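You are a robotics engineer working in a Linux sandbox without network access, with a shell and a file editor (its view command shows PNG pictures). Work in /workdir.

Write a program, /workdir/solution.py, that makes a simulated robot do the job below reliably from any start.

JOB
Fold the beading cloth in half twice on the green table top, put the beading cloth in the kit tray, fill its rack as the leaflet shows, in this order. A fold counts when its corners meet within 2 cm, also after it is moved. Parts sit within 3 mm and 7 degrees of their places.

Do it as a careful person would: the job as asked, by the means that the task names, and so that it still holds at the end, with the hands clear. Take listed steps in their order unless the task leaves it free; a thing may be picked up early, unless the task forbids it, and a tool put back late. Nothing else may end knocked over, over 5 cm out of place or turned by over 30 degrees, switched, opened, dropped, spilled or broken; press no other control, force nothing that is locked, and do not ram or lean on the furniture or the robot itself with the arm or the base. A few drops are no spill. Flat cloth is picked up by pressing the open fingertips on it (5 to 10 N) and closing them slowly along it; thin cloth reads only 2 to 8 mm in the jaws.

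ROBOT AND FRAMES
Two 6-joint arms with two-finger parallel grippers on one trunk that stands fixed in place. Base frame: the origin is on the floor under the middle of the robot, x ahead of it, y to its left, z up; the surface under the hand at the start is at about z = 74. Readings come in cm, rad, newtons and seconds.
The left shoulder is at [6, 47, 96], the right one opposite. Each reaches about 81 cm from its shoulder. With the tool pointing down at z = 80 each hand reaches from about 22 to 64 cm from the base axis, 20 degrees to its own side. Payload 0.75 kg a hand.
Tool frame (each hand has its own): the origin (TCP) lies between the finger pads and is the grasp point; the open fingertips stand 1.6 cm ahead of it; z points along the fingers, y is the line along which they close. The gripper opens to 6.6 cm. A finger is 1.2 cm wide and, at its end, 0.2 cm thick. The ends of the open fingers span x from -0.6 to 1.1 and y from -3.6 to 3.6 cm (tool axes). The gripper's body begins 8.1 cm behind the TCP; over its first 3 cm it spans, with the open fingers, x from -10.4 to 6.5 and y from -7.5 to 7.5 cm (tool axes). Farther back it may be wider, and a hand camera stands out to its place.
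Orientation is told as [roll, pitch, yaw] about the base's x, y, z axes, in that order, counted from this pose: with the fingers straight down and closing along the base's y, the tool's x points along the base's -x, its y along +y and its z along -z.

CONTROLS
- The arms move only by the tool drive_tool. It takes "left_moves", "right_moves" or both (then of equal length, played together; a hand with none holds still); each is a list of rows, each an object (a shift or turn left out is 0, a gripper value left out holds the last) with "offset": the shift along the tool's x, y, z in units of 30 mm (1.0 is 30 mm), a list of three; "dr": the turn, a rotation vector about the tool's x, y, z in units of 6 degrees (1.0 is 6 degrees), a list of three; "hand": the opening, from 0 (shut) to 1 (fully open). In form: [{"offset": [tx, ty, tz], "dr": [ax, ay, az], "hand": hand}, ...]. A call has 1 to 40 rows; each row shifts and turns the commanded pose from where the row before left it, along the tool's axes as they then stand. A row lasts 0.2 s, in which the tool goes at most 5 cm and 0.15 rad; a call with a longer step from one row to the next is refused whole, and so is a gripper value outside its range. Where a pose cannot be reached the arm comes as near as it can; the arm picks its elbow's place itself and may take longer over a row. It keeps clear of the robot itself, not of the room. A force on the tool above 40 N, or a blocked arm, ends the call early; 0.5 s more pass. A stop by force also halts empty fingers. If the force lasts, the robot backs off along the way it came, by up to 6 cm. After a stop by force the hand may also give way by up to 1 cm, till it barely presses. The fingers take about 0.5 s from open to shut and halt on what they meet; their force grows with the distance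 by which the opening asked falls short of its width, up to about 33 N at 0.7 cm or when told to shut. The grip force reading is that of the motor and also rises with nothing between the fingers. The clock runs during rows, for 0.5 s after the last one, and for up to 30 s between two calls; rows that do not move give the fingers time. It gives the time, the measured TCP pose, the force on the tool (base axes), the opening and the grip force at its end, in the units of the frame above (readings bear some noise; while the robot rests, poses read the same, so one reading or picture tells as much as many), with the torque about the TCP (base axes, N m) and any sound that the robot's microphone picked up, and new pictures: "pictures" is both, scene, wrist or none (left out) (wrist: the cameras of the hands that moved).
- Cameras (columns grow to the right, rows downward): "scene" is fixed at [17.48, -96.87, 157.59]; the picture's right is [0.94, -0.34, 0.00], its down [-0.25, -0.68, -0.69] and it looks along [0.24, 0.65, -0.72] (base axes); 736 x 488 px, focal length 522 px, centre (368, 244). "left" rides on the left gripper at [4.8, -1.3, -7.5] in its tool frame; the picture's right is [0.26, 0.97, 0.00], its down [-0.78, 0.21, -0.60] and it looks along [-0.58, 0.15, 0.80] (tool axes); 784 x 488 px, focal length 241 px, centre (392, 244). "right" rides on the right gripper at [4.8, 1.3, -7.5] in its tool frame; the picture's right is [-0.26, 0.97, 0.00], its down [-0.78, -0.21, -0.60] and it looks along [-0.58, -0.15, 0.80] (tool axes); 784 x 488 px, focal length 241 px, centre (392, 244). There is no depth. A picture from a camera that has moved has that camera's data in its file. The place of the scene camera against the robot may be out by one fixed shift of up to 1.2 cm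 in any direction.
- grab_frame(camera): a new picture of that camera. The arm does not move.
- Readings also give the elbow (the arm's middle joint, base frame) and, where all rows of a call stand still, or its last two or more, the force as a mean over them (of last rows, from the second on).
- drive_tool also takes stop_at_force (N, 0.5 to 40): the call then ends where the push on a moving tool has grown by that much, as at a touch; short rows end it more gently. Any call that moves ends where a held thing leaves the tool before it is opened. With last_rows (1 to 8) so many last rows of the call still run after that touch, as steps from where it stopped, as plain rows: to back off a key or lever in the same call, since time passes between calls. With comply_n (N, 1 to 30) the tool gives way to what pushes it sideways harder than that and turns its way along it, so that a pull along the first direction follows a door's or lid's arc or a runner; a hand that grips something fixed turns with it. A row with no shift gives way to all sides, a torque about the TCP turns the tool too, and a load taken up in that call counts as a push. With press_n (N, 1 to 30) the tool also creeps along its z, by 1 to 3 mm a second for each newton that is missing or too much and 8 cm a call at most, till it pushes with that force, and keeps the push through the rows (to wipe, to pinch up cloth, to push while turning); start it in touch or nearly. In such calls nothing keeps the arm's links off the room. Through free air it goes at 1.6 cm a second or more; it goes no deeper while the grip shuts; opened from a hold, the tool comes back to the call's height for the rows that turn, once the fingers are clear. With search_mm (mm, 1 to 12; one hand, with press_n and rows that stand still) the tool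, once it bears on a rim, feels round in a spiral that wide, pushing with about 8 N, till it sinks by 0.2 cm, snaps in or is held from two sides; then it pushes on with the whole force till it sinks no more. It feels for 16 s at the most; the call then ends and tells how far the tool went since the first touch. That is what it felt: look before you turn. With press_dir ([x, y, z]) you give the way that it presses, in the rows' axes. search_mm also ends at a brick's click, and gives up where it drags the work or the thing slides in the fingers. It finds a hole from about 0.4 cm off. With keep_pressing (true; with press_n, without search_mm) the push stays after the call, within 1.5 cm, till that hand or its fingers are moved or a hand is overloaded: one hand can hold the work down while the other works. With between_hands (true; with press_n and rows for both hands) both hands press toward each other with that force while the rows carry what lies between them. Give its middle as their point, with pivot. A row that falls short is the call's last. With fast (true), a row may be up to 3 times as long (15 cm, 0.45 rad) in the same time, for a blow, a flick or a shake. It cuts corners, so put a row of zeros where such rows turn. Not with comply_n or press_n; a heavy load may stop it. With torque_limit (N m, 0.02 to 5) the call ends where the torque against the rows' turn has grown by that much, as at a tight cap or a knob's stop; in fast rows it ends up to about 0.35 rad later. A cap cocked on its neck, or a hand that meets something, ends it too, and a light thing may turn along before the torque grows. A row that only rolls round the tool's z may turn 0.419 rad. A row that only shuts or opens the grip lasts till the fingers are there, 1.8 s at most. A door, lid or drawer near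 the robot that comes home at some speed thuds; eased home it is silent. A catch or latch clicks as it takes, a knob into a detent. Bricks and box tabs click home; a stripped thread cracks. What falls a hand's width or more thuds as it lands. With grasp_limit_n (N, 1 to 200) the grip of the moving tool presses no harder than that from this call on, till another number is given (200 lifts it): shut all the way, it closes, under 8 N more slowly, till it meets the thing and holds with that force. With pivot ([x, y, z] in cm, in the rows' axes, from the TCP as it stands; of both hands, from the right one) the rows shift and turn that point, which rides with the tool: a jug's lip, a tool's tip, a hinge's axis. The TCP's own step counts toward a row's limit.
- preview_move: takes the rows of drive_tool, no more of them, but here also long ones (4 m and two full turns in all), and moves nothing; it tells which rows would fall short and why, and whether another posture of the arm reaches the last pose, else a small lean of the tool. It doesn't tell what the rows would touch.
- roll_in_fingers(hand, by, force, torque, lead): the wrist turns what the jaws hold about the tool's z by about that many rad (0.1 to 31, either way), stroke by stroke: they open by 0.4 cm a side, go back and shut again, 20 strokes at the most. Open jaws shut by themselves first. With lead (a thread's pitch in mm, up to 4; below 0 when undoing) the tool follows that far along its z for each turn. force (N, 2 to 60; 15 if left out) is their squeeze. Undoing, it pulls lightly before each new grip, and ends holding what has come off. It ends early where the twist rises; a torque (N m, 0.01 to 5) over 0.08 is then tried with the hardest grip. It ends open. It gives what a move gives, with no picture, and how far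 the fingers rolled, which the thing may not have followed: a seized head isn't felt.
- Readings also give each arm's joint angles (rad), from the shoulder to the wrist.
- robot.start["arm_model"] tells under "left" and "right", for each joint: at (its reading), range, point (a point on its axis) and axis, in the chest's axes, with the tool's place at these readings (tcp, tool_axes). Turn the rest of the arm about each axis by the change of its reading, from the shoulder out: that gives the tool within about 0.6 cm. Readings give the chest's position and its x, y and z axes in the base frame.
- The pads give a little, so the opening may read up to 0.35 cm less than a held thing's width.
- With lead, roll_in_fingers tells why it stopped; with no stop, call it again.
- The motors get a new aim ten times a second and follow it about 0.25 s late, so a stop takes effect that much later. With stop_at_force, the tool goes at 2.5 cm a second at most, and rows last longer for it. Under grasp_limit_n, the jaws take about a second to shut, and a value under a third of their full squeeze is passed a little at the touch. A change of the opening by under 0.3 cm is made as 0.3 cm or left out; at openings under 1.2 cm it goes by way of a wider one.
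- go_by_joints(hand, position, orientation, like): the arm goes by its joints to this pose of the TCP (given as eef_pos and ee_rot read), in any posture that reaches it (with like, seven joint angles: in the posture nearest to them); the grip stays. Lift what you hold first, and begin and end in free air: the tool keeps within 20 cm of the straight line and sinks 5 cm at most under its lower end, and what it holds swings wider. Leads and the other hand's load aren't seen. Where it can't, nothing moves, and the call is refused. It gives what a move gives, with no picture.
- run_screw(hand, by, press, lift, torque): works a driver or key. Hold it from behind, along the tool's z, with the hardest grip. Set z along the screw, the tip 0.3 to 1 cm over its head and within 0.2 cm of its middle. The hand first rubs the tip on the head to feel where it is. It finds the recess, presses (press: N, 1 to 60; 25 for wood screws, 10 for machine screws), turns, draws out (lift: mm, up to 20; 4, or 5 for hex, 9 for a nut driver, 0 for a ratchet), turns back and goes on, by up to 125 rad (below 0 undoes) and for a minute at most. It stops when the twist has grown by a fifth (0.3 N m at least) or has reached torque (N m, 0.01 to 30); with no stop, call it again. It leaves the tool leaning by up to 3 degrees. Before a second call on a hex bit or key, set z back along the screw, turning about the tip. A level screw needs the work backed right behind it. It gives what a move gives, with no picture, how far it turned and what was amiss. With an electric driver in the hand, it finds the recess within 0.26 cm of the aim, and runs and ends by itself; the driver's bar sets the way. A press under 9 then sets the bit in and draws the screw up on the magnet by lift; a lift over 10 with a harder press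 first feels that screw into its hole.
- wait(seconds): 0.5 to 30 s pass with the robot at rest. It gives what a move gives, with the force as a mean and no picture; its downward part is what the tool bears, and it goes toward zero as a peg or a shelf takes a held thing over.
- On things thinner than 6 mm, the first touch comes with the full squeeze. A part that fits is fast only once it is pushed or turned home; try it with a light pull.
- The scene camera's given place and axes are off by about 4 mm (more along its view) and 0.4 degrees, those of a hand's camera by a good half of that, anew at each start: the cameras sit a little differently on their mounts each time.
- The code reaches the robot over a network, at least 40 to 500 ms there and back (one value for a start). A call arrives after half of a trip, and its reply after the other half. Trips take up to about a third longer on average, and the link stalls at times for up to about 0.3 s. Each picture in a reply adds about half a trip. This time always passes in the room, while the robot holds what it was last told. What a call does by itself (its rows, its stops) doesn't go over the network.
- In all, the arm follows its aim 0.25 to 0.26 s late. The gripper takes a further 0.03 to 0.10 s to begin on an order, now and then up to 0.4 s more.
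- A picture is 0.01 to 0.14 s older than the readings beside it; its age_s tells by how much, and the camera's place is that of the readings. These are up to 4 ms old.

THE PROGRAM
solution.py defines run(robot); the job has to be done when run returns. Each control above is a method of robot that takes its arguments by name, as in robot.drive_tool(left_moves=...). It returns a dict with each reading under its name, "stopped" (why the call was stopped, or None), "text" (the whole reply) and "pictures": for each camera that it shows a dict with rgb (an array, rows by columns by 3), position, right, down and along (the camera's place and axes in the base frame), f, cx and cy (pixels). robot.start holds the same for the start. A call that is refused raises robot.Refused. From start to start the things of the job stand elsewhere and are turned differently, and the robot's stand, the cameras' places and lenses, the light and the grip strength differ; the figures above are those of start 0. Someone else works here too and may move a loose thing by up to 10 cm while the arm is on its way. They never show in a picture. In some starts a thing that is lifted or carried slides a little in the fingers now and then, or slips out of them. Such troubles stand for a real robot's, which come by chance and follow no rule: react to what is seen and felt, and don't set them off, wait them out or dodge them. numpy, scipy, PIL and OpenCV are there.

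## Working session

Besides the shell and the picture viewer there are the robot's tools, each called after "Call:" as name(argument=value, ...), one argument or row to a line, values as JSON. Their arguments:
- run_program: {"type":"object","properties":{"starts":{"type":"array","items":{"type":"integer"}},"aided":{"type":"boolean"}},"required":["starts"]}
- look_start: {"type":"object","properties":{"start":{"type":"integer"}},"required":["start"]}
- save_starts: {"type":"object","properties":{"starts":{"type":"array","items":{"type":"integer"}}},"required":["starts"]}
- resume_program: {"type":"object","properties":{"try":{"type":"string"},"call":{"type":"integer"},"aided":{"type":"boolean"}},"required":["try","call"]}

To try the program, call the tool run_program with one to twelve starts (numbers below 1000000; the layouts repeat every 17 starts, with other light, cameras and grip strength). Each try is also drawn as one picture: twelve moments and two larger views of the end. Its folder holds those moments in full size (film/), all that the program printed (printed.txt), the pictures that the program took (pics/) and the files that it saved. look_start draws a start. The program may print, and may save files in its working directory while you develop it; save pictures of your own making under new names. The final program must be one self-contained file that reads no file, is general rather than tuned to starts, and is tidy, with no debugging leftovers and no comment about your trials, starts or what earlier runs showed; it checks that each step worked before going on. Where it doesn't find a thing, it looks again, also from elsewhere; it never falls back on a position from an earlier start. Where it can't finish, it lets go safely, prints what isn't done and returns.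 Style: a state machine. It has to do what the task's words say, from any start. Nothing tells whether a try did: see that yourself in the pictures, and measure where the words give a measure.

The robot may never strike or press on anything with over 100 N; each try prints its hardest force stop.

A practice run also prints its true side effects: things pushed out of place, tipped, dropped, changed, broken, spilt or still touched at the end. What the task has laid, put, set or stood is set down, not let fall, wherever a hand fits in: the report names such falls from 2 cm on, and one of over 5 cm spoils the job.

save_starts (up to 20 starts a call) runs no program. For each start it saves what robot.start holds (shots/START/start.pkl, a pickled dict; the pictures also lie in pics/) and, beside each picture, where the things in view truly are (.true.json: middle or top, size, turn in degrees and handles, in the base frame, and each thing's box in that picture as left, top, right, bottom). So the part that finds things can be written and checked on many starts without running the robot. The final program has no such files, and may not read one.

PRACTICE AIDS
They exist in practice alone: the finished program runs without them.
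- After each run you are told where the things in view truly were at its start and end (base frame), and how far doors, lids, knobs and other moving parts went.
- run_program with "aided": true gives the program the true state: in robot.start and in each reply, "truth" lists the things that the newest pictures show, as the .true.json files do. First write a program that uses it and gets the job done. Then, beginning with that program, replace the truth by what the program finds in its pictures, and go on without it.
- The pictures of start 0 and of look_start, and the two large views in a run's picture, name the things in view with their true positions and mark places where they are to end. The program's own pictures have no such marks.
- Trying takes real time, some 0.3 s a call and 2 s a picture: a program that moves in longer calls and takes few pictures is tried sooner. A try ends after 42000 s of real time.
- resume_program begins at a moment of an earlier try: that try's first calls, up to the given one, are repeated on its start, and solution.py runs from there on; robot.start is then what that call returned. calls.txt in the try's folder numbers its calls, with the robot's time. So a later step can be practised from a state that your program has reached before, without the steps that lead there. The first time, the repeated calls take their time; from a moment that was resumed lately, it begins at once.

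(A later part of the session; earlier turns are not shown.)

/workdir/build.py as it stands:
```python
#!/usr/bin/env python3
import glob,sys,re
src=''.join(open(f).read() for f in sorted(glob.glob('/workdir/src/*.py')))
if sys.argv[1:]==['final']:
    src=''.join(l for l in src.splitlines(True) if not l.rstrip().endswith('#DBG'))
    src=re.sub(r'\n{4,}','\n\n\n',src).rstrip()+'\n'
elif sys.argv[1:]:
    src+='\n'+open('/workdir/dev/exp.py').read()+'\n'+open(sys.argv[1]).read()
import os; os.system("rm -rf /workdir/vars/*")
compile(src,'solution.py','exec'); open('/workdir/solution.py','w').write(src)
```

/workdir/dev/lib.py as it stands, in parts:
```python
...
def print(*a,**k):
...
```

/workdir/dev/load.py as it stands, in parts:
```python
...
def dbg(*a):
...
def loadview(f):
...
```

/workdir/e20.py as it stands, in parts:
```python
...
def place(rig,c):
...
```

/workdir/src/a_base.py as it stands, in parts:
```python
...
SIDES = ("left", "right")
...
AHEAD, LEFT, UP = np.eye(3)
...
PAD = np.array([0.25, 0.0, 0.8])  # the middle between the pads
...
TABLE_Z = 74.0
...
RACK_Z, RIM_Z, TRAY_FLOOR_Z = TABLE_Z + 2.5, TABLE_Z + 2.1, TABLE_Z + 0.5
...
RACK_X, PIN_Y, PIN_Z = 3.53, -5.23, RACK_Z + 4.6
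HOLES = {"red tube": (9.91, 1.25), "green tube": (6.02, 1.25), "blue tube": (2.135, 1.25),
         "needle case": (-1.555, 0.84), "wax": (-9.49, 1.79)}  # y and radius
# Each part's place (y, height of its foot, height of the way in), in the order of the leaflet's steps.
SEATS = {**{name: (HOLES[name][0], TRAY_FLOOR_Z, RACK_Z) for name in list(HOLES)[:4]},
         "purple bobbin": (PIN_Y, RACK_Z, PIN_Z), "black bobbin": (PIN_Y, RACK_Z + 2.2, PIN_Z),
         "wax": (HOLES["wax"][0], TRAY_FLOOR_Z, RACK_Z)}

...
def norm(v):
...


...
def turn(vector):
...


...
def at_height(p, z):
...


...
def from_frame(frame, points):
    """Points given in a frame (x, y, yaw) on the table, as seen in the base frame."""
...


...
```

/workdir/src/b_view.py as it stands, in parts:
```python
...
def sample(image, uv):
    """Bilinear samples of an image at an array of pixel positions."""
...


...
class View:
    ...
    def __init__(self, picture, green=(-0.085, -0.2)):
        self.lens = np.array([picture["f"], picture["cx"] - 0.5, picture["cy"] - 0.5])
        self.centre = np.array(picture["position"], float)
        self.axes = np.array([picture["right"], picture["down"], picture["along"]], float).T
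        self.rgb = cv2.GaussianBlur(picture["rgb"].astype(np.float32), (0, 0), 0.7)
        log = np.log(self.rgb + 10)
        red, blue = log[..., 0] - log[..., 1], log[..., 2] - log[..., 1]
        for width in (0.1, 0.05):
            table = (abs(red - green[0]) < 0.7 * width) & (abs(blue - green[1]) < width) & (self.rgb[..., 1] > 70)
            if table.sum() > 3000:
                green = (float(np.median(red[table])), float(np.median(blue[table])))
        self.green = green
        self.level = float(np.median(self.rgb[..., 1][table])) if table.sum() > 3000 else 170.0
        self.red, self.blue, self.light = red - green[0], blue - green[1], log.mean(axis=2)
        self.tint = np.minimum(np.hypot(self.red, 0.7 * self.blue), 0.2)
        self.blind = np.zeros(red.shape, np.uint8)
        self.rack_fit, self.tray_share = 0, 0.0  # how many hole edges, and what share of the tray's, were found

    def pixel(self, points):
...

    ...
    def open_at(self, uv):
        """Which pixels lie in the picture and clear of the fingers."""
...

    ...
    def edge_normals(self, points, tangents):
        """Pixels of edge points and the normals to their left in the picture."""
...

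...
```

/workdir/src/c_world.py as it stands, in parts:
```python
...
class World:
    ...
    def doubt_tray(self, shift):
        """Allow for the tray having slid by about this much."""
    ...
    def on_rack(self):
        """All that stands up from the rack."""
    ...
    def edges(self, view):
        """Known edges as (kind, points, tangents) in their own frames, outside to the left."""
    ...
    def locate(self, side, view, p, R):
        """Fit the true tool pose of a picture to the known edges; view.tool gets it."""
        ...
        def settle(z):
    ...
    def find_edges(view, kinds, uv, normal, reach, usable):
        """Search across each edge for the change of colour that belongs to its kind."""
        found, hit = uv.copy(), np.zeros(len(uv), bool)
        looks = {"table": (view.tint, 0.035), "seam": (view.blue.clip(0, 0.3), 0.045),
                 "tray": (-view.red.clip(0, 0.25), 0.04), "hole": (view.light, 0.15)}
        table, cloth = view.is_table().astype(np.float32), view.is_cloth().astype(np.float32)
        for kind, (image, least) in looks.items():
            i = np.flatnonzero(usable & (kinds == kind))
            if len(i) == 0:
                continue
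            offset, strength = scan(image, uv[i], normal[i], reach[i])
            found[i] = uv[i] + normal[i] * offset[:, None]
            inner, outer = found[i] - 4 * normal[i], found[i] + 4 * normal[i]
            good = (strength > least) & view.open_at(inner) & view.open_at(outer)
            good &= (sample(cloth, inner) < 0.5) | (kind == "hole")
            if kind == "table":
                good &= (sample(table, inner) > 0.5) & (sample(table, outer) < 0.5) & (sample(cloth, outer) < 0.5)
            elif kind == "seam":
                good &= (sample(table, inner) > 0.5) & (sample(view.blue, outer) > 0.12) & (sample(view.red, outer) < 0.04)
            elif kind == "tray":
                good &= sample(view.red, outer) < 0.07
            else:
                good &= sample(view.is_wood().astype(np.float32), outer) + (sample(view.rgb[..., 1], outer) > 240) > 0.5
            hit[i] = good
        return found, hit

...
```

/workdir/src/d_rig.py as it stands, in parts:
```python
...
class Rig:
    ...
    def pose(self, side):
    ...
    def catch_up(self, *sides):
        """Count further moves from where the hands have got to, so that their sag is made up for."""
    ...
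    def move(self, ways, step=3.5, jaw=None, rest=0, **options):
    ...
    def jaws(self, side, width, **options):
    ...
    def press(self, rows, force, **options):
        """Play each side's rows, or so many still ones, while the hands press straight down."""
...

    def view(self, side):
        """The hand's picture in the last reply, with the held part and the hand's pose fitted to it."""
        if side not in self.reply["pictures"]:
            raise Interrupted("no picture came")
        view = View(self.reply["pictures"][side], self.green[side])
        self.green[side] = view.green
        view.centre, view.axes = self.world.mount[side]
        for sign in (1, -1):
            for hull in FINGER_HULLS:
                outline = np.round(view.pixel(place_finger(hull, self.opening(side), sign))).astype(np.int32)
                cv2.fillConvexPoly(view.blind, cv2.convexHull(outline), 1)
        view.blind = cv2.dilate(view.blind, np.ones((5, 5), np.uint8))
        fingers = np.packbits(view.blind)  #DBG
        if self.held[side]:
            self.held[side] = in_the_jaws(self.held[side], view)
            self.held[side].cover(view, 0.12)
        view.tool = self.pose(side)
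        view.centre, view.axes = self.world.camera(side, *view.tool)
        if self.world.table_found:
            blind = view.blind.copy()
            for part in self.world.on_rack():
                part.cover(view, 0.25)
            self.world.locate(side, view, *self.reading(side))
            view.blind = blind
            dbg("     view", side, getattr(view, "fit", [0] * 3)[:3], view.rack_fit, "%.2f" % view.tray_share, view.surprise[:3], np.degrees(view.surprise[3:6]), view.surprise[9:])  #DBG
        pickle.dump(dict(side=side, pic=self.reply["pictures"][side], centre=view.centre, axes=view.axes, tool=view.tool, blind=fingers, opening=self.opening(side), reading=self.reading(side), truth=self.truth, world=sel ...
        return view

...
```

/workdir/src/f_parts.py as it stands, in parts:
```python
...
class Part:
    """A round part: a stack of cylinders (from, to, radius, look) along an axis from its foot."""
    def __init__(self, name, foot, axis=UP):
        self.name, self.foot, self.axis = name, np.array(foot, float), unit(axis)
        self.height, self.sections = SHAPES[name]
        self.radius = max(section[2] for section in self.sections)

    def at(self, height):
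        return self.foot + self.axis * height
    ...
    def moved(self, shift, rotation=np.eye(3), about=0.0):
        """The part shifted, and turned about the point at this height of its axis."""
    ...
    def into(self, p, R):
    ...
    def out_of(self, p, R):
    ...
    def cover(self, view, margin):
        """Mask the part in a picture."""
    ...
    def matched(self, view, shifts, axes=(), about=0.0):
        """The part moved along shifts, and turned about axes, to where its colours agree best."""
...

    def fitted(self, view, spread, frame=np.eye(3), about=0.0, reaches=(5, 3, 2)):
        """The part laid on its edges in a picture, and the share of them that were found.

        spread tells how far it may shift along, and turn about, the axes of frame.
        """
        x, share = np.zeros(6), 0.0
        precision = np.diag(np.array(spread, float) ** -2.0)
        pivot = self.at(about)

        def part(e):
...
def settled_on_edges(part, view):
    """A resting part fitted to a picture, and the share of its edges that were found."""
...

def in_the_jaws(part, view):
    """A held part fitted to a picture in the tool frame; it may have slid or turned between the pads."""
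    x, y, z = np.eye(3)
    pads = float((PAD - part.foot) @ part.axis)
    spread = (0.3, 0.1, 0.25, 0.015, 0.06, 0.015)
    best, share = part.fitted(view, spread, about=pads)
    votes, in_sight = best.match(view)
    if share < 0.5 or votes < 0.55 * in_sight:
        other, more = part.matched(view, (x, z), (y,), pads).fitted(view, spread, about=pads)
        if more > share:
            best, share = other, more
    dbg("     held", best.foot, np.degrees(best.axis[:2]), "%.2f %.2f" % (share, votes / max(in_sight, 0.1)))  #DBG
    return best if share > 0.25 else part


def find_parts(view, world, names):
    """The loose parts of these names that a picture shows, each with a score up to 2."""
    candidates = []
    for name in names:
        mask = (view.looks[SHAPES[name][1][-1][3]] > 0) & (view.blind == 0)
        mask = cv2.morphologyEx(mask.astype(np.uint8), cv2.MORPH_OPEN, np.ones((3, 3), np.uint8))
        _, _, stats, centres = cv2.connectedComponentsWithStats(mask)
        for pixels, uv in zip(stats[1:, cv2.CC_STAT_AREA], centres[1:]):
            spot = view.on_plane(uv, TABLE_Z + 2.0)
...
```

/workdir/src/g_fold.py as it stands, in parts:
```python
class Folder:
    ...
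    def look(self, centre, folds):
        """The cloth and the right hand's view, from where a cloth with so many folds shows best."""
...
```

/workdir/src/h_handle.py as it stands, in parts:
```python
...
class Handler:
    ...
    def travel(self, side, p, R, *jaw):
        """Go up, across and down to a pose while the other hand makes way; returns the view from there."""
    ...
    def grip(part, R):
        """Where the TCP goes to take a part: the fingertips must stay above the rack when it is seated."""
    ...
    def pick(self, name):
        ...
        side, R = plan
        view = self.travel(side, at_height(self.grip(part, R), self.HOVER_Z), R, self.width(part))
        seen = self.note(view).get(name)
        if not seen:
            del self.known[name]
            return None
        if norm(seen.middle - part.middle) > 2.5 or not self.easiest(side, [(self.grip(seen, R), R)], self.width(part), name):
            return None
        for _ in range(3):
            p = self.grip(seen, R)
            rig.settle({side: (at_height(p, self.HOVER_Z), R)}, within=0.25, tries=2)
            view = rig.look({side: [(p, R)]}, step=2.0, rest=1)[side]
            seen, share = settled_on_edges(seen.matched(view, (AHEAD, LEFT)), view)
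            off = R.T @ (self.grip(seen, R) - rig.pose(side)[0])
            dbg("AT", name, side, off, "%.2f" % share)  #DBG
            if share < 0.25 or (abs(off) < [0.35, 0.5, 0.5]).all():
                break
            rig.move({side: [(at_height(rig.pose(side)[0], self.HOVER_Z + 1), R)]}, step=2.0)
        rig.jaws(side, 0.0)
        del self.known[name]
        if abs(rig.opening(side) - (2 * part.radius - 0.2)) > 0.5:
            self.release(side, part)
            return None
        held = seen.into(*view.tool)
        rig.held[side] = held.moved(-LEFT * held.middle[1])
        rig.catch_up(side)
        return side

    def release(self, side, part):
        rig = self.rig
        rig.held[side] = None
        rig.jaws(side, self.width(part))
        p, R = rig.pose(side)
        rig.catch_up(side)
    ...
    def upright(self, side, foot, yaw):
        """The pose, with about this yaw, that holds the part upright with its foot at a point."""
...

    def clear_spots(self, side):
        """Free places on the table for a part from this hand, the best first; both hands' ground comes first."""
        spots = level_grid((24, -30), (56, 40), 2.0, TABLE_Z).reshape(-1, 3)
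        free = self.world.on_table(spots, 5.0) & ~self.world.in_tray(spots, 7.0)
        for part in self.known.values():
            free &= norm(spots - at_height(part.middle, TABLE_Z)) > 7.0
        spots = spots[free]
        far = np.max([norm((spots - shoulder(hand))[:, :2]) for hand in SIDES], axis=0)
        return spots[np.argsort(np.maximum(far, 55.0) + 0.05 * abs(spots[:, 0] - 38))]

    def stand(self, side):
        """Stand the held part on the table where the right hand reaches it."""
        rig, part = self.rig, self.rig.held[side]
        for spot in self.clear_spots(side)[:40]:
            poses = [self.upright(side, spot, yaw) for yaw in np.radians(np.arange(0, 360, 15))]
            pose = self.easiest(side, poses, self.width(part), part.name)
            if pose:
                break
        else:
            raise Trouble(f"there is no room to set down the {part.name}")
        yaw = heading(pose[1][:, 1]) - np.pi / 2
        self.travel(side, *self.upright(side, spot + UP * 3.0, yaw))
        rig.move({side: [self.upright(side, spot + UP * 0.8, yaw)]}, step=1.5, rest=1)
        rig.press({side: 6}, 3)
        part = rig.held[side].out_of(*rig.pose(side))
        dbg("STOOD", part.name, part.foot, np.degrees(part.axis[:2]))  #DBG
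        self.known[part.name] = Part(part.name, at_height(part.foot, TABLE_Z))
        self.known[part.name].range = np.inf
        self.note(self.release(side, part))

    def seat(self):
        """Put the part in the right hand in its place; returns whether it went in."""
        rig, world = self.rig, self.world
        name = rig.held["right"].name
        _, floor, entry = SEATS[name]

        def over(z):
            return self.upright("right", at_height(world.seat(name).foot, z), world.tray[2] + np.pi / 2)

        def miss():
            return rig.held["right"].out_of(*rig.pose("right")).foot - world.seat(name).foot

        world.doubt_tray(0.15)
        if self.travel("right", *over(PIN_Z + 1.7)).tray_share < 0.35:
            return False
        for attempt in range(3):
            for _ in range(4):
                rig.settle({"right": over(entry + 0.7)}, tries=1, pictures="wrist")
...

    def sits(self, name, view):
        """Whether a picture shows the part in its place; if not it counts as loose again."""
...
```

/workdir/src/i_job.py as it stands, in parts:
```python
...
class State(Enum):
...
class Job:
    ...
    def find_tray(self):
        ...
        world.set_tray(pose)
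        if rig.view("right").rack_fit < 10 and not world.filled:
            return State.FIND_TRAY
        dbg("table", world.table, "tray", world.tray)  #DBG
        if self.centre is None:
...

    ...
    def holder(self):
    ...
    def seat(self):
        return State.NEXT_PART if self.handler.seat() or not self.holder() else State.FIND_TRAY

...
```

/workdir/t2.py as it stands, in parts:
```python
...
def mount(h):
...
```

```bash
cd /workdir && cat > ed.py <<'E'
def sub(f,a,b):
    f='/workdir/src/'+[x for x in __import__('os').listdir('/workdir/src') if x.startswith(f)][0]
    s=open(f).read(); assert s.count(a)==1,(f,a,s.count(a)); open(f,'w').write(s.replace(a,b))
def between(f,a,b,new):
    "replace from the start of a up to (not including) b"
    f='/workdir/src/'+[x for x in __import__('os').listdir('/workdir/src') if x.startswith(f)][0]
    s=open(f).read(); assert s.count(a)==1,(f,a,s.count(a)); i=s.index(a); j=s.index(b,i+1) if b else len(s); open(f,'w').write(s[:i]+new+s[j:])
E
python3 - <<'E'
from ed import *
sub('a','''SEATS = {**{name: (HOLES[name][0], TRAY_FLOOR_Z, RACK_Z) for name in list(HOLES)[:4]},
         "purple bobbin": (PIN_Y, RACK_Z, PIN_Z), "black bobbin": (PIN_Y, RACK_Z + 2.2, PIN_Z),
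         "wax": (HOLES["wax"][0], TRAY_FLOOR_Z, RACK_Z)}''','''SEATS = {**{name: (HOLES[name][0], RACK_Z - 1.85, RACK_Z) for name in list(HOLES)[:4]},
         "purple bobbin": (PIN_Y, RACK_Z - 0.1, PIN_Z), "black bobbin": (PIN_Y, RACK_Z + 2.1, PIN_Z),
         "wax": (HOLES["wax"][0], RACK_Z - 1.85, RACK_Z)}''')
sub('c','inner, outer = found[i] - 4 * normal[i], found[i] + 4 * normal[i]','''aside = (2.5 if kind == "hole" else 4.0) * normal[i]
            inner, outer = found[i] - aside, found[i] + aside''')
sub('d','self.held[side].cover(view, 0.12)','self.held[side].cover(view, 0.08)')
sub('f','''        self.radius = max(section[2] for section in self.sections)
''','''        self.radius = max(section[2] for section in self.sections)
        self.range, self.score = np.inf, 0.0  # from how far it was seen, and how well
''')
between('f','def in_the_jaws','def find_parts','''def in_the_jaws(part, view):
    """A held part fitted to a picture in the tool frame; it may have slid or turned between the pads."""
    x, y, z = np.eye(3)
    pads = float((PAD - part.foot) @ part.axis)
    unmoved = part.fitted(view, [1e-4] * 6, reaches=(3,))[1]
    dbg("     held?", "%.2f of %.2f" % (unmoved, part.score))  #DBG
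    if unmoved > 0.72 * part.score > 0:
        return part
    best, share = part.fitted(view, (0.1, 0.05, 0.1, 0.01, 0.02, 0.01), about=pads, reaches=(3, 2))
    if share < 0.6:
        slid = part.matched(view, (x, z), (y,), pads)
        other, more = slid.fitted(view, (0.3, 0.05, 0.25, 0.01, 0.06, 0.01), about=pads)
        if more > share + 0.08:
            best, share = other, more
    best.score = share
    dbg("     held", best.foot, np.degrees(best.axis[:2]), "%.2f" % share)  #DBG
    return best if share > 0.25 else part


''')
between('h','        for _ in range(3):\n            p = self.grip(seen, R)','        rig.jaws(side, 0.0)','''        for _ in range(3):
            p = self.grip(seen, R)
            rig.settle({side: (at_height(p, self.HOVER_Z), R)}, within=0.3, tries=2, rise=1.8)
            view = rig.look({side: [(p, R)]}, step=2.0, rest=1)[side]
            seen, share = settled_on_edges(seen.matched(view, (AHEAD, LEFT)), view)
            off = self.grip(seen, R) - rig.pose(side)[0]
            dbg("AT", name, side, off @ R, "%.2f" % share)  #DBG
            if share > 0.25 and (abs(at_height(off, 0.0) @ R) < [0.4, 0.6, 1.0]).all():
                break
            rig.move({side: [(at_height(rig.pose(side)[0], self.HOVER_Z + 1), R)]}, step=2.0)
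        else:
            return None
        if off[2] < -0.25:
            rig.catch_up(side)
            rig.move({side: [(rig.pose(side)[0] + UP * off[2], R)]}, rest=1)
        held = seen.into(*rig.pose(side))
''')
sub('h','''        held = seen.into(*view.tool)
''','')
sub('h','''        self.known[part.name].range = np.inf
''','')
between('h','        for attempt in range(3):','    def sits','''        for _ in range(3):
            for _ in range(4):
                rig.settle({"right": over(entry + 0.8)}, tries=1, rise=1.7, pictures="wrist")
                rig.view("right")
                dbg("OVER", name, miss(), np.degrees(rig.held["right"].out_of(*rig.pose("right")).axis[:2]))  #DBG
                if norm(miss()[:2]) < 0.09:
                    break
            self.sink("right", miss()[2], 4)
            dbg("PRESSED", name, miss())  #DBG
            if miss()[2] > entry - floor - 0.5:
                rig.press({"right": 3}, 5, search_mm=3)
                dbg("SEARCHED", name, miss(), rig.reply["text"][-200:].replace("\\n", " "))  #DBG
            if 0.5 < miss()[2] < entry - floor - 0.3:
                self.sink("right", miss()[2], 8)
                dbg("FORCED", name, miss())  #DBG
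            if miss()[2] < 0.5:
                world.filled.add(name)
                return self.sits(name, self.release("right", rig.held["right"]))
            p, R = rig.pose("right")
            rig.move({"right": [(p + UP * (entry + 2.5 - floor - miss()[2]), R)]}, step=1.5)
            world.doubt_tray(0.3)
        return False

''')
sub('h','''    def clear_spots(self, side):''','''    def sink(self, side, depth, force):
        """Press the held part down until it has sunk this deep or sinks no more."""
        goal = self.rig.pose(side)[0][2] - depth
        for _ in range(5):
            before = self.rig.pose(side)[0][2]
            self.rig.press({side: int(np.clip(5 * (before - goal) + 3, 5, 18))}, force)
            if self.rig.pose(side)[0][2] < goal + 0.15 or self.rig.pose(side)[0][2] > before - 0.15:
                break

    def clear_spots(self):''')
sub('h','self.clear_spots(side)[:40]','self.clear_spots()[:40]')
sub('h','        rig.press({side: 6}, 3)\n','        self.sink(side, rig.held[side].out_of(*rig.pose(side)).foot[2] - TABLE_Z + 0.1, 3)\n')
E
cat >> dev/load.py <<'E'
def toolview(f):
    v=loadview(f); v.centre,v.axes=v.W.mount[v.d['side']]; return v
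E
cat > t30.py <<'E'
exec(open('dev/load.py').read())
ref=None
for f in sorted(glob.glob(f'runs/029_start0/v*_right.pkl')):
    v=toolview(f); d=v.d
    if not d.get('held'): continue
    if ref is None or ref.name!=d['held']['name']:
        ref=in_the_jaws(Part(d['held']['name'],d['held']['foot'],d['held']['axis']),v)
    S=lambda p: p.fitted(v,[1e-4]*6,reaches=(3,))[1]/ref.score
    pads=float((PAD-ref.foot)@ref.axis); out=[]
    for sh,a in(((.15,0,0),0),((0,0,.3),0),((0,0,0),.04),((0,0,1.),0),((.3,0,.5),.15),((0,0,.5),-.25)):
        m=ref.moved(np.array(sh),turn(LEFT*a),pads); m.score=ref.score; g=in_the_jaws(m,v); out.append('%.2f>%.2f'%(S(m),norm((g.foot-ref.foot)[:2])))
    ref.cover(v,0.08); W=v.W; W.rest={s:np.zeros(6) for s in SIDES}; v.centre,v.axes=d['centre'],d['axes']
    for p in W.on_rack(): p.cover(v,.25)
    W.locate('right',v,*d['reading'])
    v=toolview(f) if 0 else v; rf=v.rack_fit; dd=v.tool[0]-d['tool'][0]; v=toolview(f)
    print(f[-14:-10],ref.name[:6],'%.2f %.2f'%(ref.score,S(ref)),*out,rf,dd)
E
OMP_NUM_THREADS=1 python3 t30.py
```

```text
v022 red tu 0.79 0.89 0.48>0.14 0.37>0.06 0.72>0.18 0.34>0.04 0.36>6.12 0.41>1.13 51 [-0.    0.02  0.  ]
v023 red tu 0.79 0.91 0.41>0.27 0.31>0.03 0.70>0.34 0.23>0.17 0.30>0.99 0.36>1.11 34 [0.01 0.01 0.05]
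v024 red tu 0.79 0.89 0.44>0.13 0.35>0.01 0.75>0.18 0.34>0.05 0.28>0.92 0.33>1.12 32 [-0.   -0.    0.02]
v025 red tu 0.79 0.91 0.41>0.18 0.31>0.00 0.77>0.18 0.25>0.02 0.28>0.94 0.36>1.13 32 [-0.   -0.    0.01]
v026 red tu 0.79 0.91 0.48>0.27 0.22>0.20 0.84>0.18 0.51>0.02 0.28>0.96 0.30>1.17 28 [-0. -0. -0.]
v066 green  0.69 1.07 0.37>0.04 0.51>0.04 0.78>0.19 0.34>0.07 0.26>2.19 0.31>1.18 49 [-0.    0.    0.01]
v067 green  0.69 0.88 0.49>0.20 0.42>0.06 0.73>0.19 0.20>0.00 0.15>3.66 0.28>1.23 32 [-0.   -0.   -0.01]
v104 blue t 0.75 1.02 0.22>0.02 0.54>0.04 0.77>0.19 0.46>0.06 0.22>1.01 0.31>3.71 41 [-0.    0.01 -0.01]
v105 blue t 0.75 0.72 0.25>2.32 0.34>0.08 0.67>0.21 0.28>0.11 0.14>2.46 0.25>1.18 26 [-0.01  0.01 -0.01]
v106 blue t 0.75 0.84 0.27>0.19 0.49>0.07 0.67>0.23 0.35>0.19 0.18>2.51 0.31>2.89 34 [-0.    0.   -0.02]
v107 blue t 0.75 0.84 0.27>0.11 0.47>0.06 0.65>0.25 0.37>0.10 0.12>2.49 0.25>3.26 36 [ 0.   -0.01  0.02]
v108 blue t 0.75 0.88 0.29>0.15 0.43>0.09 0.72>0.19 0.37>0.06 0.24>2.78 0.37>3.10 33 [0.01 0.01 0.04]
v131 needle 0.85 1.07 0.31>0.01 0.60>0.06 0.60>0.00 0.47>0.06 0.14>1.03 0.00>1.16 31 [-0.01 -0.02 -0.02]
v132 needle 0.85 1.03 0.36>0.01 0.53>0.06 0.57>0.07 0.61>0.08 0.12>1.00 0.24>1.18 17 [ 0.01 -0.01  0.01]
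v133 needle 0.85 0.95 0.43>0.01 0.47>0.05 0.68>0.15 0.47>0.03 0.12>1.01 0.21>1.21 17 [-0. -0.  0.]
v134 needle 0.85 1.05 0.46>0.03 0.55>0.06 0.68>0.14 0.61>0.01 0.09>1.00 0.00>1.21 18 [-0.   -0.01 -0.  ]
v135 needle 0.85 1.00 0.33>0.02 0.50>0.07 0.57>0.01 0.42>0.12 0.09>1.15 0.24>0.88 15 [ 0.   -0.    0.01]
v186 purple 0.88 1.06 0.00>0.02 0.16>0.00 0.86>0.05 0.21>0.01 0.20>0.00 0.40>0.00 23 [-0.01 -0.01 -0.  ]
v187 purple 0.88 1.03 0.00>0.02 0.19>0.01 0.86>0.05 0.21>0.01 0.10>0.01 0.45>0.01 20 [ 0. -0. -0.]
v207 black  0.96 1.00 0.09>0.03 0.26>0.02 0.82>0.07 0.24>0.00 0.15>0.38 0.17>0.00 20 [-0.01 -0.02  0.  ]
v208 black  0.96 0.95 0.16>0.00 0.26>0.05 0.84>0.07 0.26>0.00 0.12>0.37 0.09>0.00 22 [ 0.   -0.01  0.  ]
v209 black  0.96 0.95 0.16>0.01 0.24>0.03 0.86>0.07 0.18>0.00 0.15>0.38 0.17>0.01 23 [ 0. -0. -0.]
v210 black  0.96 0.91 0.13>0.03 0.30>0.01 0.82>0.07 0.32>0.00 0.14>0.40 0.13>0.01 23 [ 0.   -0.01  0.  ]
v211 black  0.96 0.98 0.18>0.04 0.24>0.01 0.82>0.07 0.24>0.00 0.15>0.32 0.15>0.01 22 [ 0. -0. -0.]
v235 wax 0.75 1.13 0.13>0.03 0.57>0.07 0.59>0.01 0.44>0.10 0.18>0.11 0.24>0.43 14 [ 0.01 -0.03  0.01]
v236 wax 0.75 1.13 0.29>0.01 0.63>0.03 0.81>0.12 0.61>0.02 0.27>0.09 0.14>0.53 8 [ 0.03 -0.01  0.03]
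v237 wax 0.75 1.10 0.29>0.02 0.60>0.03 0.78>0.12 0.64>0.01 0.33>0.10 0.00>0.52 9 [ 0.02 -0.01  0.05]
v238 wax 0.75 1.20 0.33>0.02 0.67>0.03 0.81>0.12 0.70>0.04 0.27>0.08 0.14>0.17 5 [0.01 0.05 0.01]
v239 wax 0.75 1.17 0.36>0.03 0.67>0.02 0.88>0.12 0.58>0.02 0.18>0.08 0.14>0.72 4 [0.02 0.09 0.01]
```

```bash
cd /workdir && python3 - <<'E'
from ed import *
sub('f','''    def fitted(self, view, spread,''','''    def slid(self, view, about):
        """Where a held part's edges show best after it has slid and turned between the pads."""
        shifts = np.stack(np.meshgrid(np.arange(-0.6, 0.61, 0.06), 0.0, np.arange(-0.8, 1.6, 0.1)), axis=-1).reshape(-1, 3)
        rated = []
        for angle in np.radians(np.arange(-22, 22.1, 1.0)):
            part = self.moved(np.zeros(3), turn(LEFT * angle), about)
            points, tangents = part.edges(view.centre)
            normal, uv = view.edge_normals(points, tangents)[1], view.pixel(points + shifts[:, None])
            step = norm(sample(view.rgb, uv + 1.3 * normal) - sample(view.rgb, uv - 1.3 * normal)) / view.level
            seen = view.open_at(uv)
            score = (np.minimum(step, 0.16) * seen).sum(axis=1) / (seen.sum(axis=1) + 15)
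            rated.append((score.max() - 0.02 * abs(angle), part.moved(shifts[score.argmax()])))
        return max(rated, key=lambda pair: pair[0])[1]

    def fitted(self, view, spread,''')
between('f','def in_the_jaws','def find_parts','''def in_the_jaws(part, view):
    """A held part fitted to a picture in the tool frame; it may have slid or turned between the pads."""
    pads = float((PAD - part.foot) @ part.axis)
    unmoved = part.fitted(view, [1e-4] * 6, reaches=(3,))[1]
    dbg("     held?", "%.2f of %.2f" % (unmoved, part.score))  #DBG
    if unmoved > 0.8 * part.score > 0:
        return part
    fits = [guess.fitted(view, (0.1, 0.03, 0.1, 0.006, 0.015, 0.006), about=pads, reaches=(3, 2))
            for guess in (part, part.slid(view, pads))]
    best, share = fits[int(fits[1][1] > fits[0][1] + 0.03)]
    if share < 0.4:
        return part
    best.score = share
    dbg("     held", best.foot, np.degrees(best.axis[:2]), "%.2f %.2f" % (fits[0][1], fits[1][1]))  #DBG
    return best


''')
E
sed -i 's/glob.glob(f.runs\/029_start0\/v\*_right.pkl.)/glob.glob("runs\/029_start0\/v*_*.pkl")/; s/if ref is None or ref.name!=d\[.held.\]\[.name.\]:/if ref is None or ref.name!=d["held"]["name"] or side!=d["side"]:\n        side=d["side"]/; s/W.locate(.right.,/W.locate(side,/' t30.py && time OMP_NUM_THREADS=1 python3 t30.py | cut -c1-100
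```

```text
/v01 red tu 0.62 0.97 0.29>0.17 0.28>0.21 0.85>0.19 0.16>0.05 0.13>0.15 0.19>0.13 0 [ 0.01  0.01 -0.
v022 red tu 0.79 0.91 0.44>0.13 0.35>0.03 0.70>0.14 0.36>0.03 0.32>0.01 0.33>0.01 51 [-0.    0.02  0
v023 red tu 0.79 0.93 0.41>0.23 0.31>0.02 0.70>0.33 0.27>0.02 0.30>0.38 0.33>0.08 34 [0.01 0.01 0.05
v024 red tu 0.79 0.89 0.46>0.02 0.37>0.10 0.70>0.02 0.34>0.01 0.26>0.02 0.33>0.07 32 [-0.   -0.    0
v025 red tu 0.79 0.91 0.41>0.02 0.31>0.02 0.75>0.01 0.27>0.01 0.30>0.02 0.30>0.05 32 [-0.   -0.    0
v026 red tu 0.79 0.96 0.48>0.27 0.22>0.27 0.81>0.18 0.53>0.01 0.26>0.27 0.30>0.26 28 [-0. -0. -0.]
/v04 green  0.63 1.08 0.03>0.05 0.27>0.02 0.55>0.03 0.26>0.05 0.12>0.02 0.14>0.03 0 [-0.01  0.02  0.
v066 green  0.75 0.98 0.37>0.01 0.48>0.00 0.73>0.01 0.35>0.01 0.28>0.01 0.26>0.00 49 [-0.    0.    0
v067 green  0.75 0.73 0.43>0.18 0.41>0.02 0.70>0.19 0.23>0.32 0.14>0.25 0.34>0.06 32 [-0.   -0.   -0
/v07 blue t 0.63 1.11 0.49>0.02 0.42>0.01 0.90>0.19 0.49>0.01 0.24>0.02 0.30>0.05 0 [-0.01  0.01 -0.
v104 blue t 0.74 1.10 0.21>0.01 0.58>0.01 0.76>0.08 0.44>0.03 0.21>0.03 0.29>0.02 41 [-0.    0.01 -0
v105 blue t 0.74 0.76 0.23>0.12 0.39>0.48 0.69>0.20 0.29>0.50 0.17>0.50 0.23>0.50 26 [-0.01  0.01 -0
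v106 blue t 0.74 0.83 0.30>0.01 0.48>0.01 0.71>0.23 0.38>0.19 0.19>0.25 0.29>0.02 34 [-0.    0.   -0
v107 blue t 0.74 0.86 0.28>0.04 0.48>0.04 0.64>0.06 0.36>0.05 0.17>0.58 0.35>0.01 36 [ 0.   -0.01  0
v108 blue t 0.74 0.88 0.35>0.30 0.44>0.02 0.74>0.42 0.38>0.41 0.25>0.42 0.38>0.42 33 [0.01 0.01 0.04
/v11 needle 0.87 1.08 0.31>0.01 0.53>0.02 0.59>0.00 0.44>0.02 0.11>0.09 0.00>0.00 0 [ 0.  0. -0.]
v131 needle 0.96 1.02 0.30>0.01 0.49>0.01 0.56>0.01 0.40>0.05 0.12>0.01 0.21>0.00 31 [-0.01 -0.02 -0
v132 needle 0.96 0.96 0.27>0.02 0.51>0.02 0.53>0.02 0.49>0.39 0.10>0.39 0.00>0.01 17 [ 0.01 -0.01  0
v133 needle 0.96 0.84 0.36>0.02 0.40>0.01 0.60>0.05 0.43>0.05 0.16>0.06 0.00>0.04 17 [-0. -0.  0.]
v134 needle 0.96 0.82 0.39>0.02 0.47>0.02 0.64>0.01 0.55>0.04 0.18>0.02 0.00>0.02 18 [-0.   -0.01 -0
v135 needle 0.96 0.93 0.27>0.02 0.36>0.02 0.49>0.41 0.38>0.39 0.08>0.40 0.21>0.42 15 [ 0.   -0.    0
/v14 purple 0.95 1.03 0.00>0.01 0.12>0.02 0.76>0.01 0.13>0.02 0.00>0.09 0.39>1.12 0 [-0.    0.01  0.
v186 purple 0.88 1.06 0.00>0.00 0.16>0.03 0.86>0.05 0.21>0.02 0.20>0.05 0.43>0.03 23 [-0.01 -0.01 -0
v187 purple 0.88 0.97 0.00>0.01 0.19>0.00 0.83>0.05 0.21>0.02 0.10>0.05 0.45>0.05 20 [ 0. -0. -0.]
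/v19 black  0.91 1.00 0.10>0.01 0.19>0.00 0.82>0.06 0.15>0.05 0.00>0.12 0.16>0.97 0 [-0.    0.   -0.
v207 black  0.96 1.00 0.09>0.01 0.24>0.00 0.80>0.02 0.24>0.02 0.15>0.06 0.17>0.03 20 [-0.01 -0.02  0
v208 black  0.96 0.95 0.16>0.01 0.26>0.01 0.80>0.00 0.26>0.01 0.12>0.05 0.11>0.03 22 [ 0.   -0.01  0
v209 black  0.96 0.93 0.16>0.02 0.24>0.02 0.86>0.07 0.18>0.01 0.15>0.05 0.19>0.02 23 [ 0. -0. -0.]
v210 black  0.96 0.98 0.11>0.02 0.30>0.01 0.80>0.00 0.32>0.01 0.14>0.05 0.13>0.03 23 [ 0.   -0.01  0
v211 black  0.96 0.95 0.18>0.01 0.22>0.01 0.82>0.07 0.28>0.02 0.17>0.06 0.15>0.02 22 [ 0. -0. -0.]
/v22 wax 0.95 1.00 0.07>0.00 0.49>0.00 0.61>0.01 0.39>0.00 0.00>0.03 0.00>0.01 0 [0.   0.01 0.02]
v235 wax 0.78 1.16 0.09>0.01 0.55>0.01 0.66>0.01 0.40>0.02 0.18>0.00 0.00>0.01 14 [ 0.01 -0.03  0.01
v236 wax 0.78 1.19 0.25>0.02 0.49>0.01 0.72>0.03 0.56>0.01 0.26>0.01 0.00>0.01 8 [ 0.03 -0.01  0.03]
v237 wax 0.78 1.19 0.28>0.02 0.55>0.01 0.76>0.03 0.65>0.01 0.26>0.01 0.00>0.01 9 [ 0.02 -0.01  0.05]
v238 wax 0.78 1.23 0.31>0.02 0.58>0.01 0.85>0.12 0.67>0.01 0.23>0.01 0.00>0.01 5 [0.01 0.05 0.01]
v239 wax 0.78 1.16 0.28>0.02 0.71>0.01 0.88>0.12 0.50>0.03 0.18>0.01 0.13>0.01 4 [0.02 0.09 0.01]
real	0m53.223s
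user	0m48.403s
sys	0m0.319s
```

```bash
cd /workdir && python3 - <<'E'
from ed import *
between('f','def in_the_jaws','    fits = [','''def has_slid(part, view, least):
    """Whether less than this share of a held part's edges is where it was."""
    share = part.fitted(view, [1e-4] * 6, reaches=(3,))[1]
    dbg("     held?", "%.2f of %.2f" % (share, part.score))  #DBG
    return not share > least * part.score > 0


def in_the_jaws(part, view):
    """A held part fitted to a picture in the tool frame; it may have slid or turned between the pads."""
    pads = float((PAD - part.foot) @ part.axis)
''')
sub('d','    def view(self, side):','    def view(self, side, refit=True):')
sub('d','''            self.held[side] = in_the_jaws(self.held[side], view)
''','''            view.slid = has_slid(self.held[side], view, 0.85 if refit else 0.6)
            if view.slid and refit:
                self.held[side] = in_the_jaws(self.held[side], view)
''')
sub('b','''        self.rack_fit, self.tray_share = 0, 0.0''','''        self.slid = False  # whether the held part shows elsewhere than before
        self.rack_fit, self.tray_share = 0, 0.0''')
between('h','    def seat(self):','    def sits','''    def over_seat(self, z, aside=0.0):
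        """The right hand's pose that holds its part upright over its place, with the camera on the rack's empty side."""
        tray, name = self.world.tray, self.rig.held["right"].name
        return self.upright("right", from_frame(tray, [RACK_X + aside, SEATS[name][0], z]), tray[2] + np.pi / 2)

    def miss(self):
        """How far the foot of the right hand's part is from its place."""
        part = self.rig.held["right"].out_of(*self.rig.pose("right"))
        return part.foot - self.world.seat(part.name).foot

    def line_up(self, z):
        """Bring the part's foot exactly over its place; returns False where it has slid in the fingers."""
        for _ in range(4):
            self.rig.settle({"right": self.over_seat(z)}, tries=1, rise=1.7, pictures="wrist")
            if self.rig.view("right", refit=False).slid:
                return False
            dbg("OVER", self.miss(), np.degrees(self.rig.held["right"].out_of(*self.rig.pose("right")).axis[:2]))  #DBG
            if norm(self.miss()[:2]) < 0.09:
                break
        return True

    def seat(self):
        """One try at putting the right hand's part in its place; returns False where the tray was not in sight."""
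        rig, world, part = self.rig, self.world, self.rig.held["right"]
        _, floor, entry = SEATS[part.name]
        world.doubt_tray(0.15)
        if self.travel("right", *self.over_seat(PIN_Z + 1.7, aside=2.2)).tray_share < 0.35:
            return False
        if not self.line_up(entry + 0.8):
            return True
        self.sink("right", self.miss()[2], 4)
        dbg("PRESSED", part.name, self.miss())  #DBG
        if self.miss()[2] > entry - floor - 0.5:
            rig.press({"right": 3}, 5, search_mm=3)
            dbg("SEARCHED", self.miss(), rig.reply["text"][-200:].replace("\\n", " "))  #DBG
        if 0.5 < self.miss()[2] < entry - floor - 0.3:
            self.sink("right", self.miss()[2], 8)
            dbg("FORCED", self.miss())  #DBG
        if self.miss()[2] < 0.5:
            world.filled.add(part.name)
            self.sits(part.name, self.release("right", part))
        else:
            p, R = rig.pose("right")
            rig.move({"right": [(p + UP * (entry + 2.5 - floor - self.miss()[2]), R)]}, step=1.5)
        return True

''')
sub('i','return State.NEXT_PART if self.handler.seat() or not self.holder() else State.FIND_TRAY','return State.NEXT_PART if self.handler.seat() else State.FIND_TRAY')
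sub('i','''        if rig.view("right").rack_fit < 10 and not world.filled:
            return State.FIND_TRAY
''','''        if rig.view("right").tray_share < 0.35:
            return State.FIND_TRAY
''')
E
./build.py; grep -m6 -E "view|tray|STATE" runs/029_start0/log.txt | cut -c1-150;  grep -A14 -m1 "STATE FIND" runs/029_start0/log.txt | cut -c1-130
```

```text
STATE CALIBRATE 
STATE FIND_TRAY 
     view left (47, 47, 77) 0 0.00 [ 0.38 -0.07  0.12] [-2.58  3.8   5.05] [0. 0. 0.]
     view right (22, 22, 51) 0 0.00 [-0.04  0.3  -0.21] [1.65 0.71 0.24] [0. 0. 0.]
     view left (100, 101, 121) 0 0.00 [ 0.01 -0.1   0.07] [-0.43 -0.44  0.56] [0. 0. 0.]
     view right (20, 20, 61) 0 0.00 [-0.11 -0.01  0.03] [0.8  0.6  0.36] [0. 0. 0.]
STATE FIND_TRAY 
     view left (47, 47, 77) 0 0.00 [ 0.38 -0.07  0.12] [-2.58  3.8   5.05] [0. 0. 0.]
     view right (22, 22, 51) 0 0.00 [-0.04  0.3  -0.21] [1.65 0.71 0.24] [0. 0. 0.]
  [2] t147.1 w770 n10 l [32.83 20.52 96.05] 0.12 F-1.8 T0.09 o6.57 g0.0 r [ 28.35 -26.84  96.25] 0.06 F0.2 T-0.09 o6.59 g0.1 pictu
     view left (100, 101, 121) 0 0.00 [ 0.01 -0.1   0.07] [-0.43 -0.44  0.56] [0. 0. 0.]
     view right (20, 20, 61) 0 0.00 [-0.11 -0.01  0.03] [0.8  0.6  0.36] [0. 0. 0.]
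tray score (np.float32(1452.8462), array([ 52.69, -26.71,   0.  ]))
     view right (22, 35, 154) 0 0.01 [-0.01  0.25  0.23] [0.2  0.19 0.44] [ 0.02 -0.61  0.01]
STATE FIND_TRAY 
  [3] t150.3 w777 n7 l [32.95 20.51 96.12] 0.23 F-0.7 T0.00 o6.57 g0.1 r [ 22.16 -37.65  96.27] 0.55 F2.3 T-0.06 o6.59 g0.2 pictur
     view left (98, 98, 110) 0 0.00 [ 0.02  0.03 -0.  ] [ 0.02 -0.04  0.01] [-0.  0.  0.]
     view right (26, 26, 68) 0 0.00 [ 0.03 -0.06  0.03] [-0.05  0.    0.02] [-0.  0.  0.]
tray score (np.float32(1588.2385), array([ 29.56, -35.91,   0.01]))
     view right (128, 137, 212) 68 0.72 [-0.29 -0.24 -0.15] [ 0.31 -0.07 -0.04] [0.35 0.27 0.  ]
table [54.47 -2.11  0.01] tray [ 29.91 -35.64   0.01]
```

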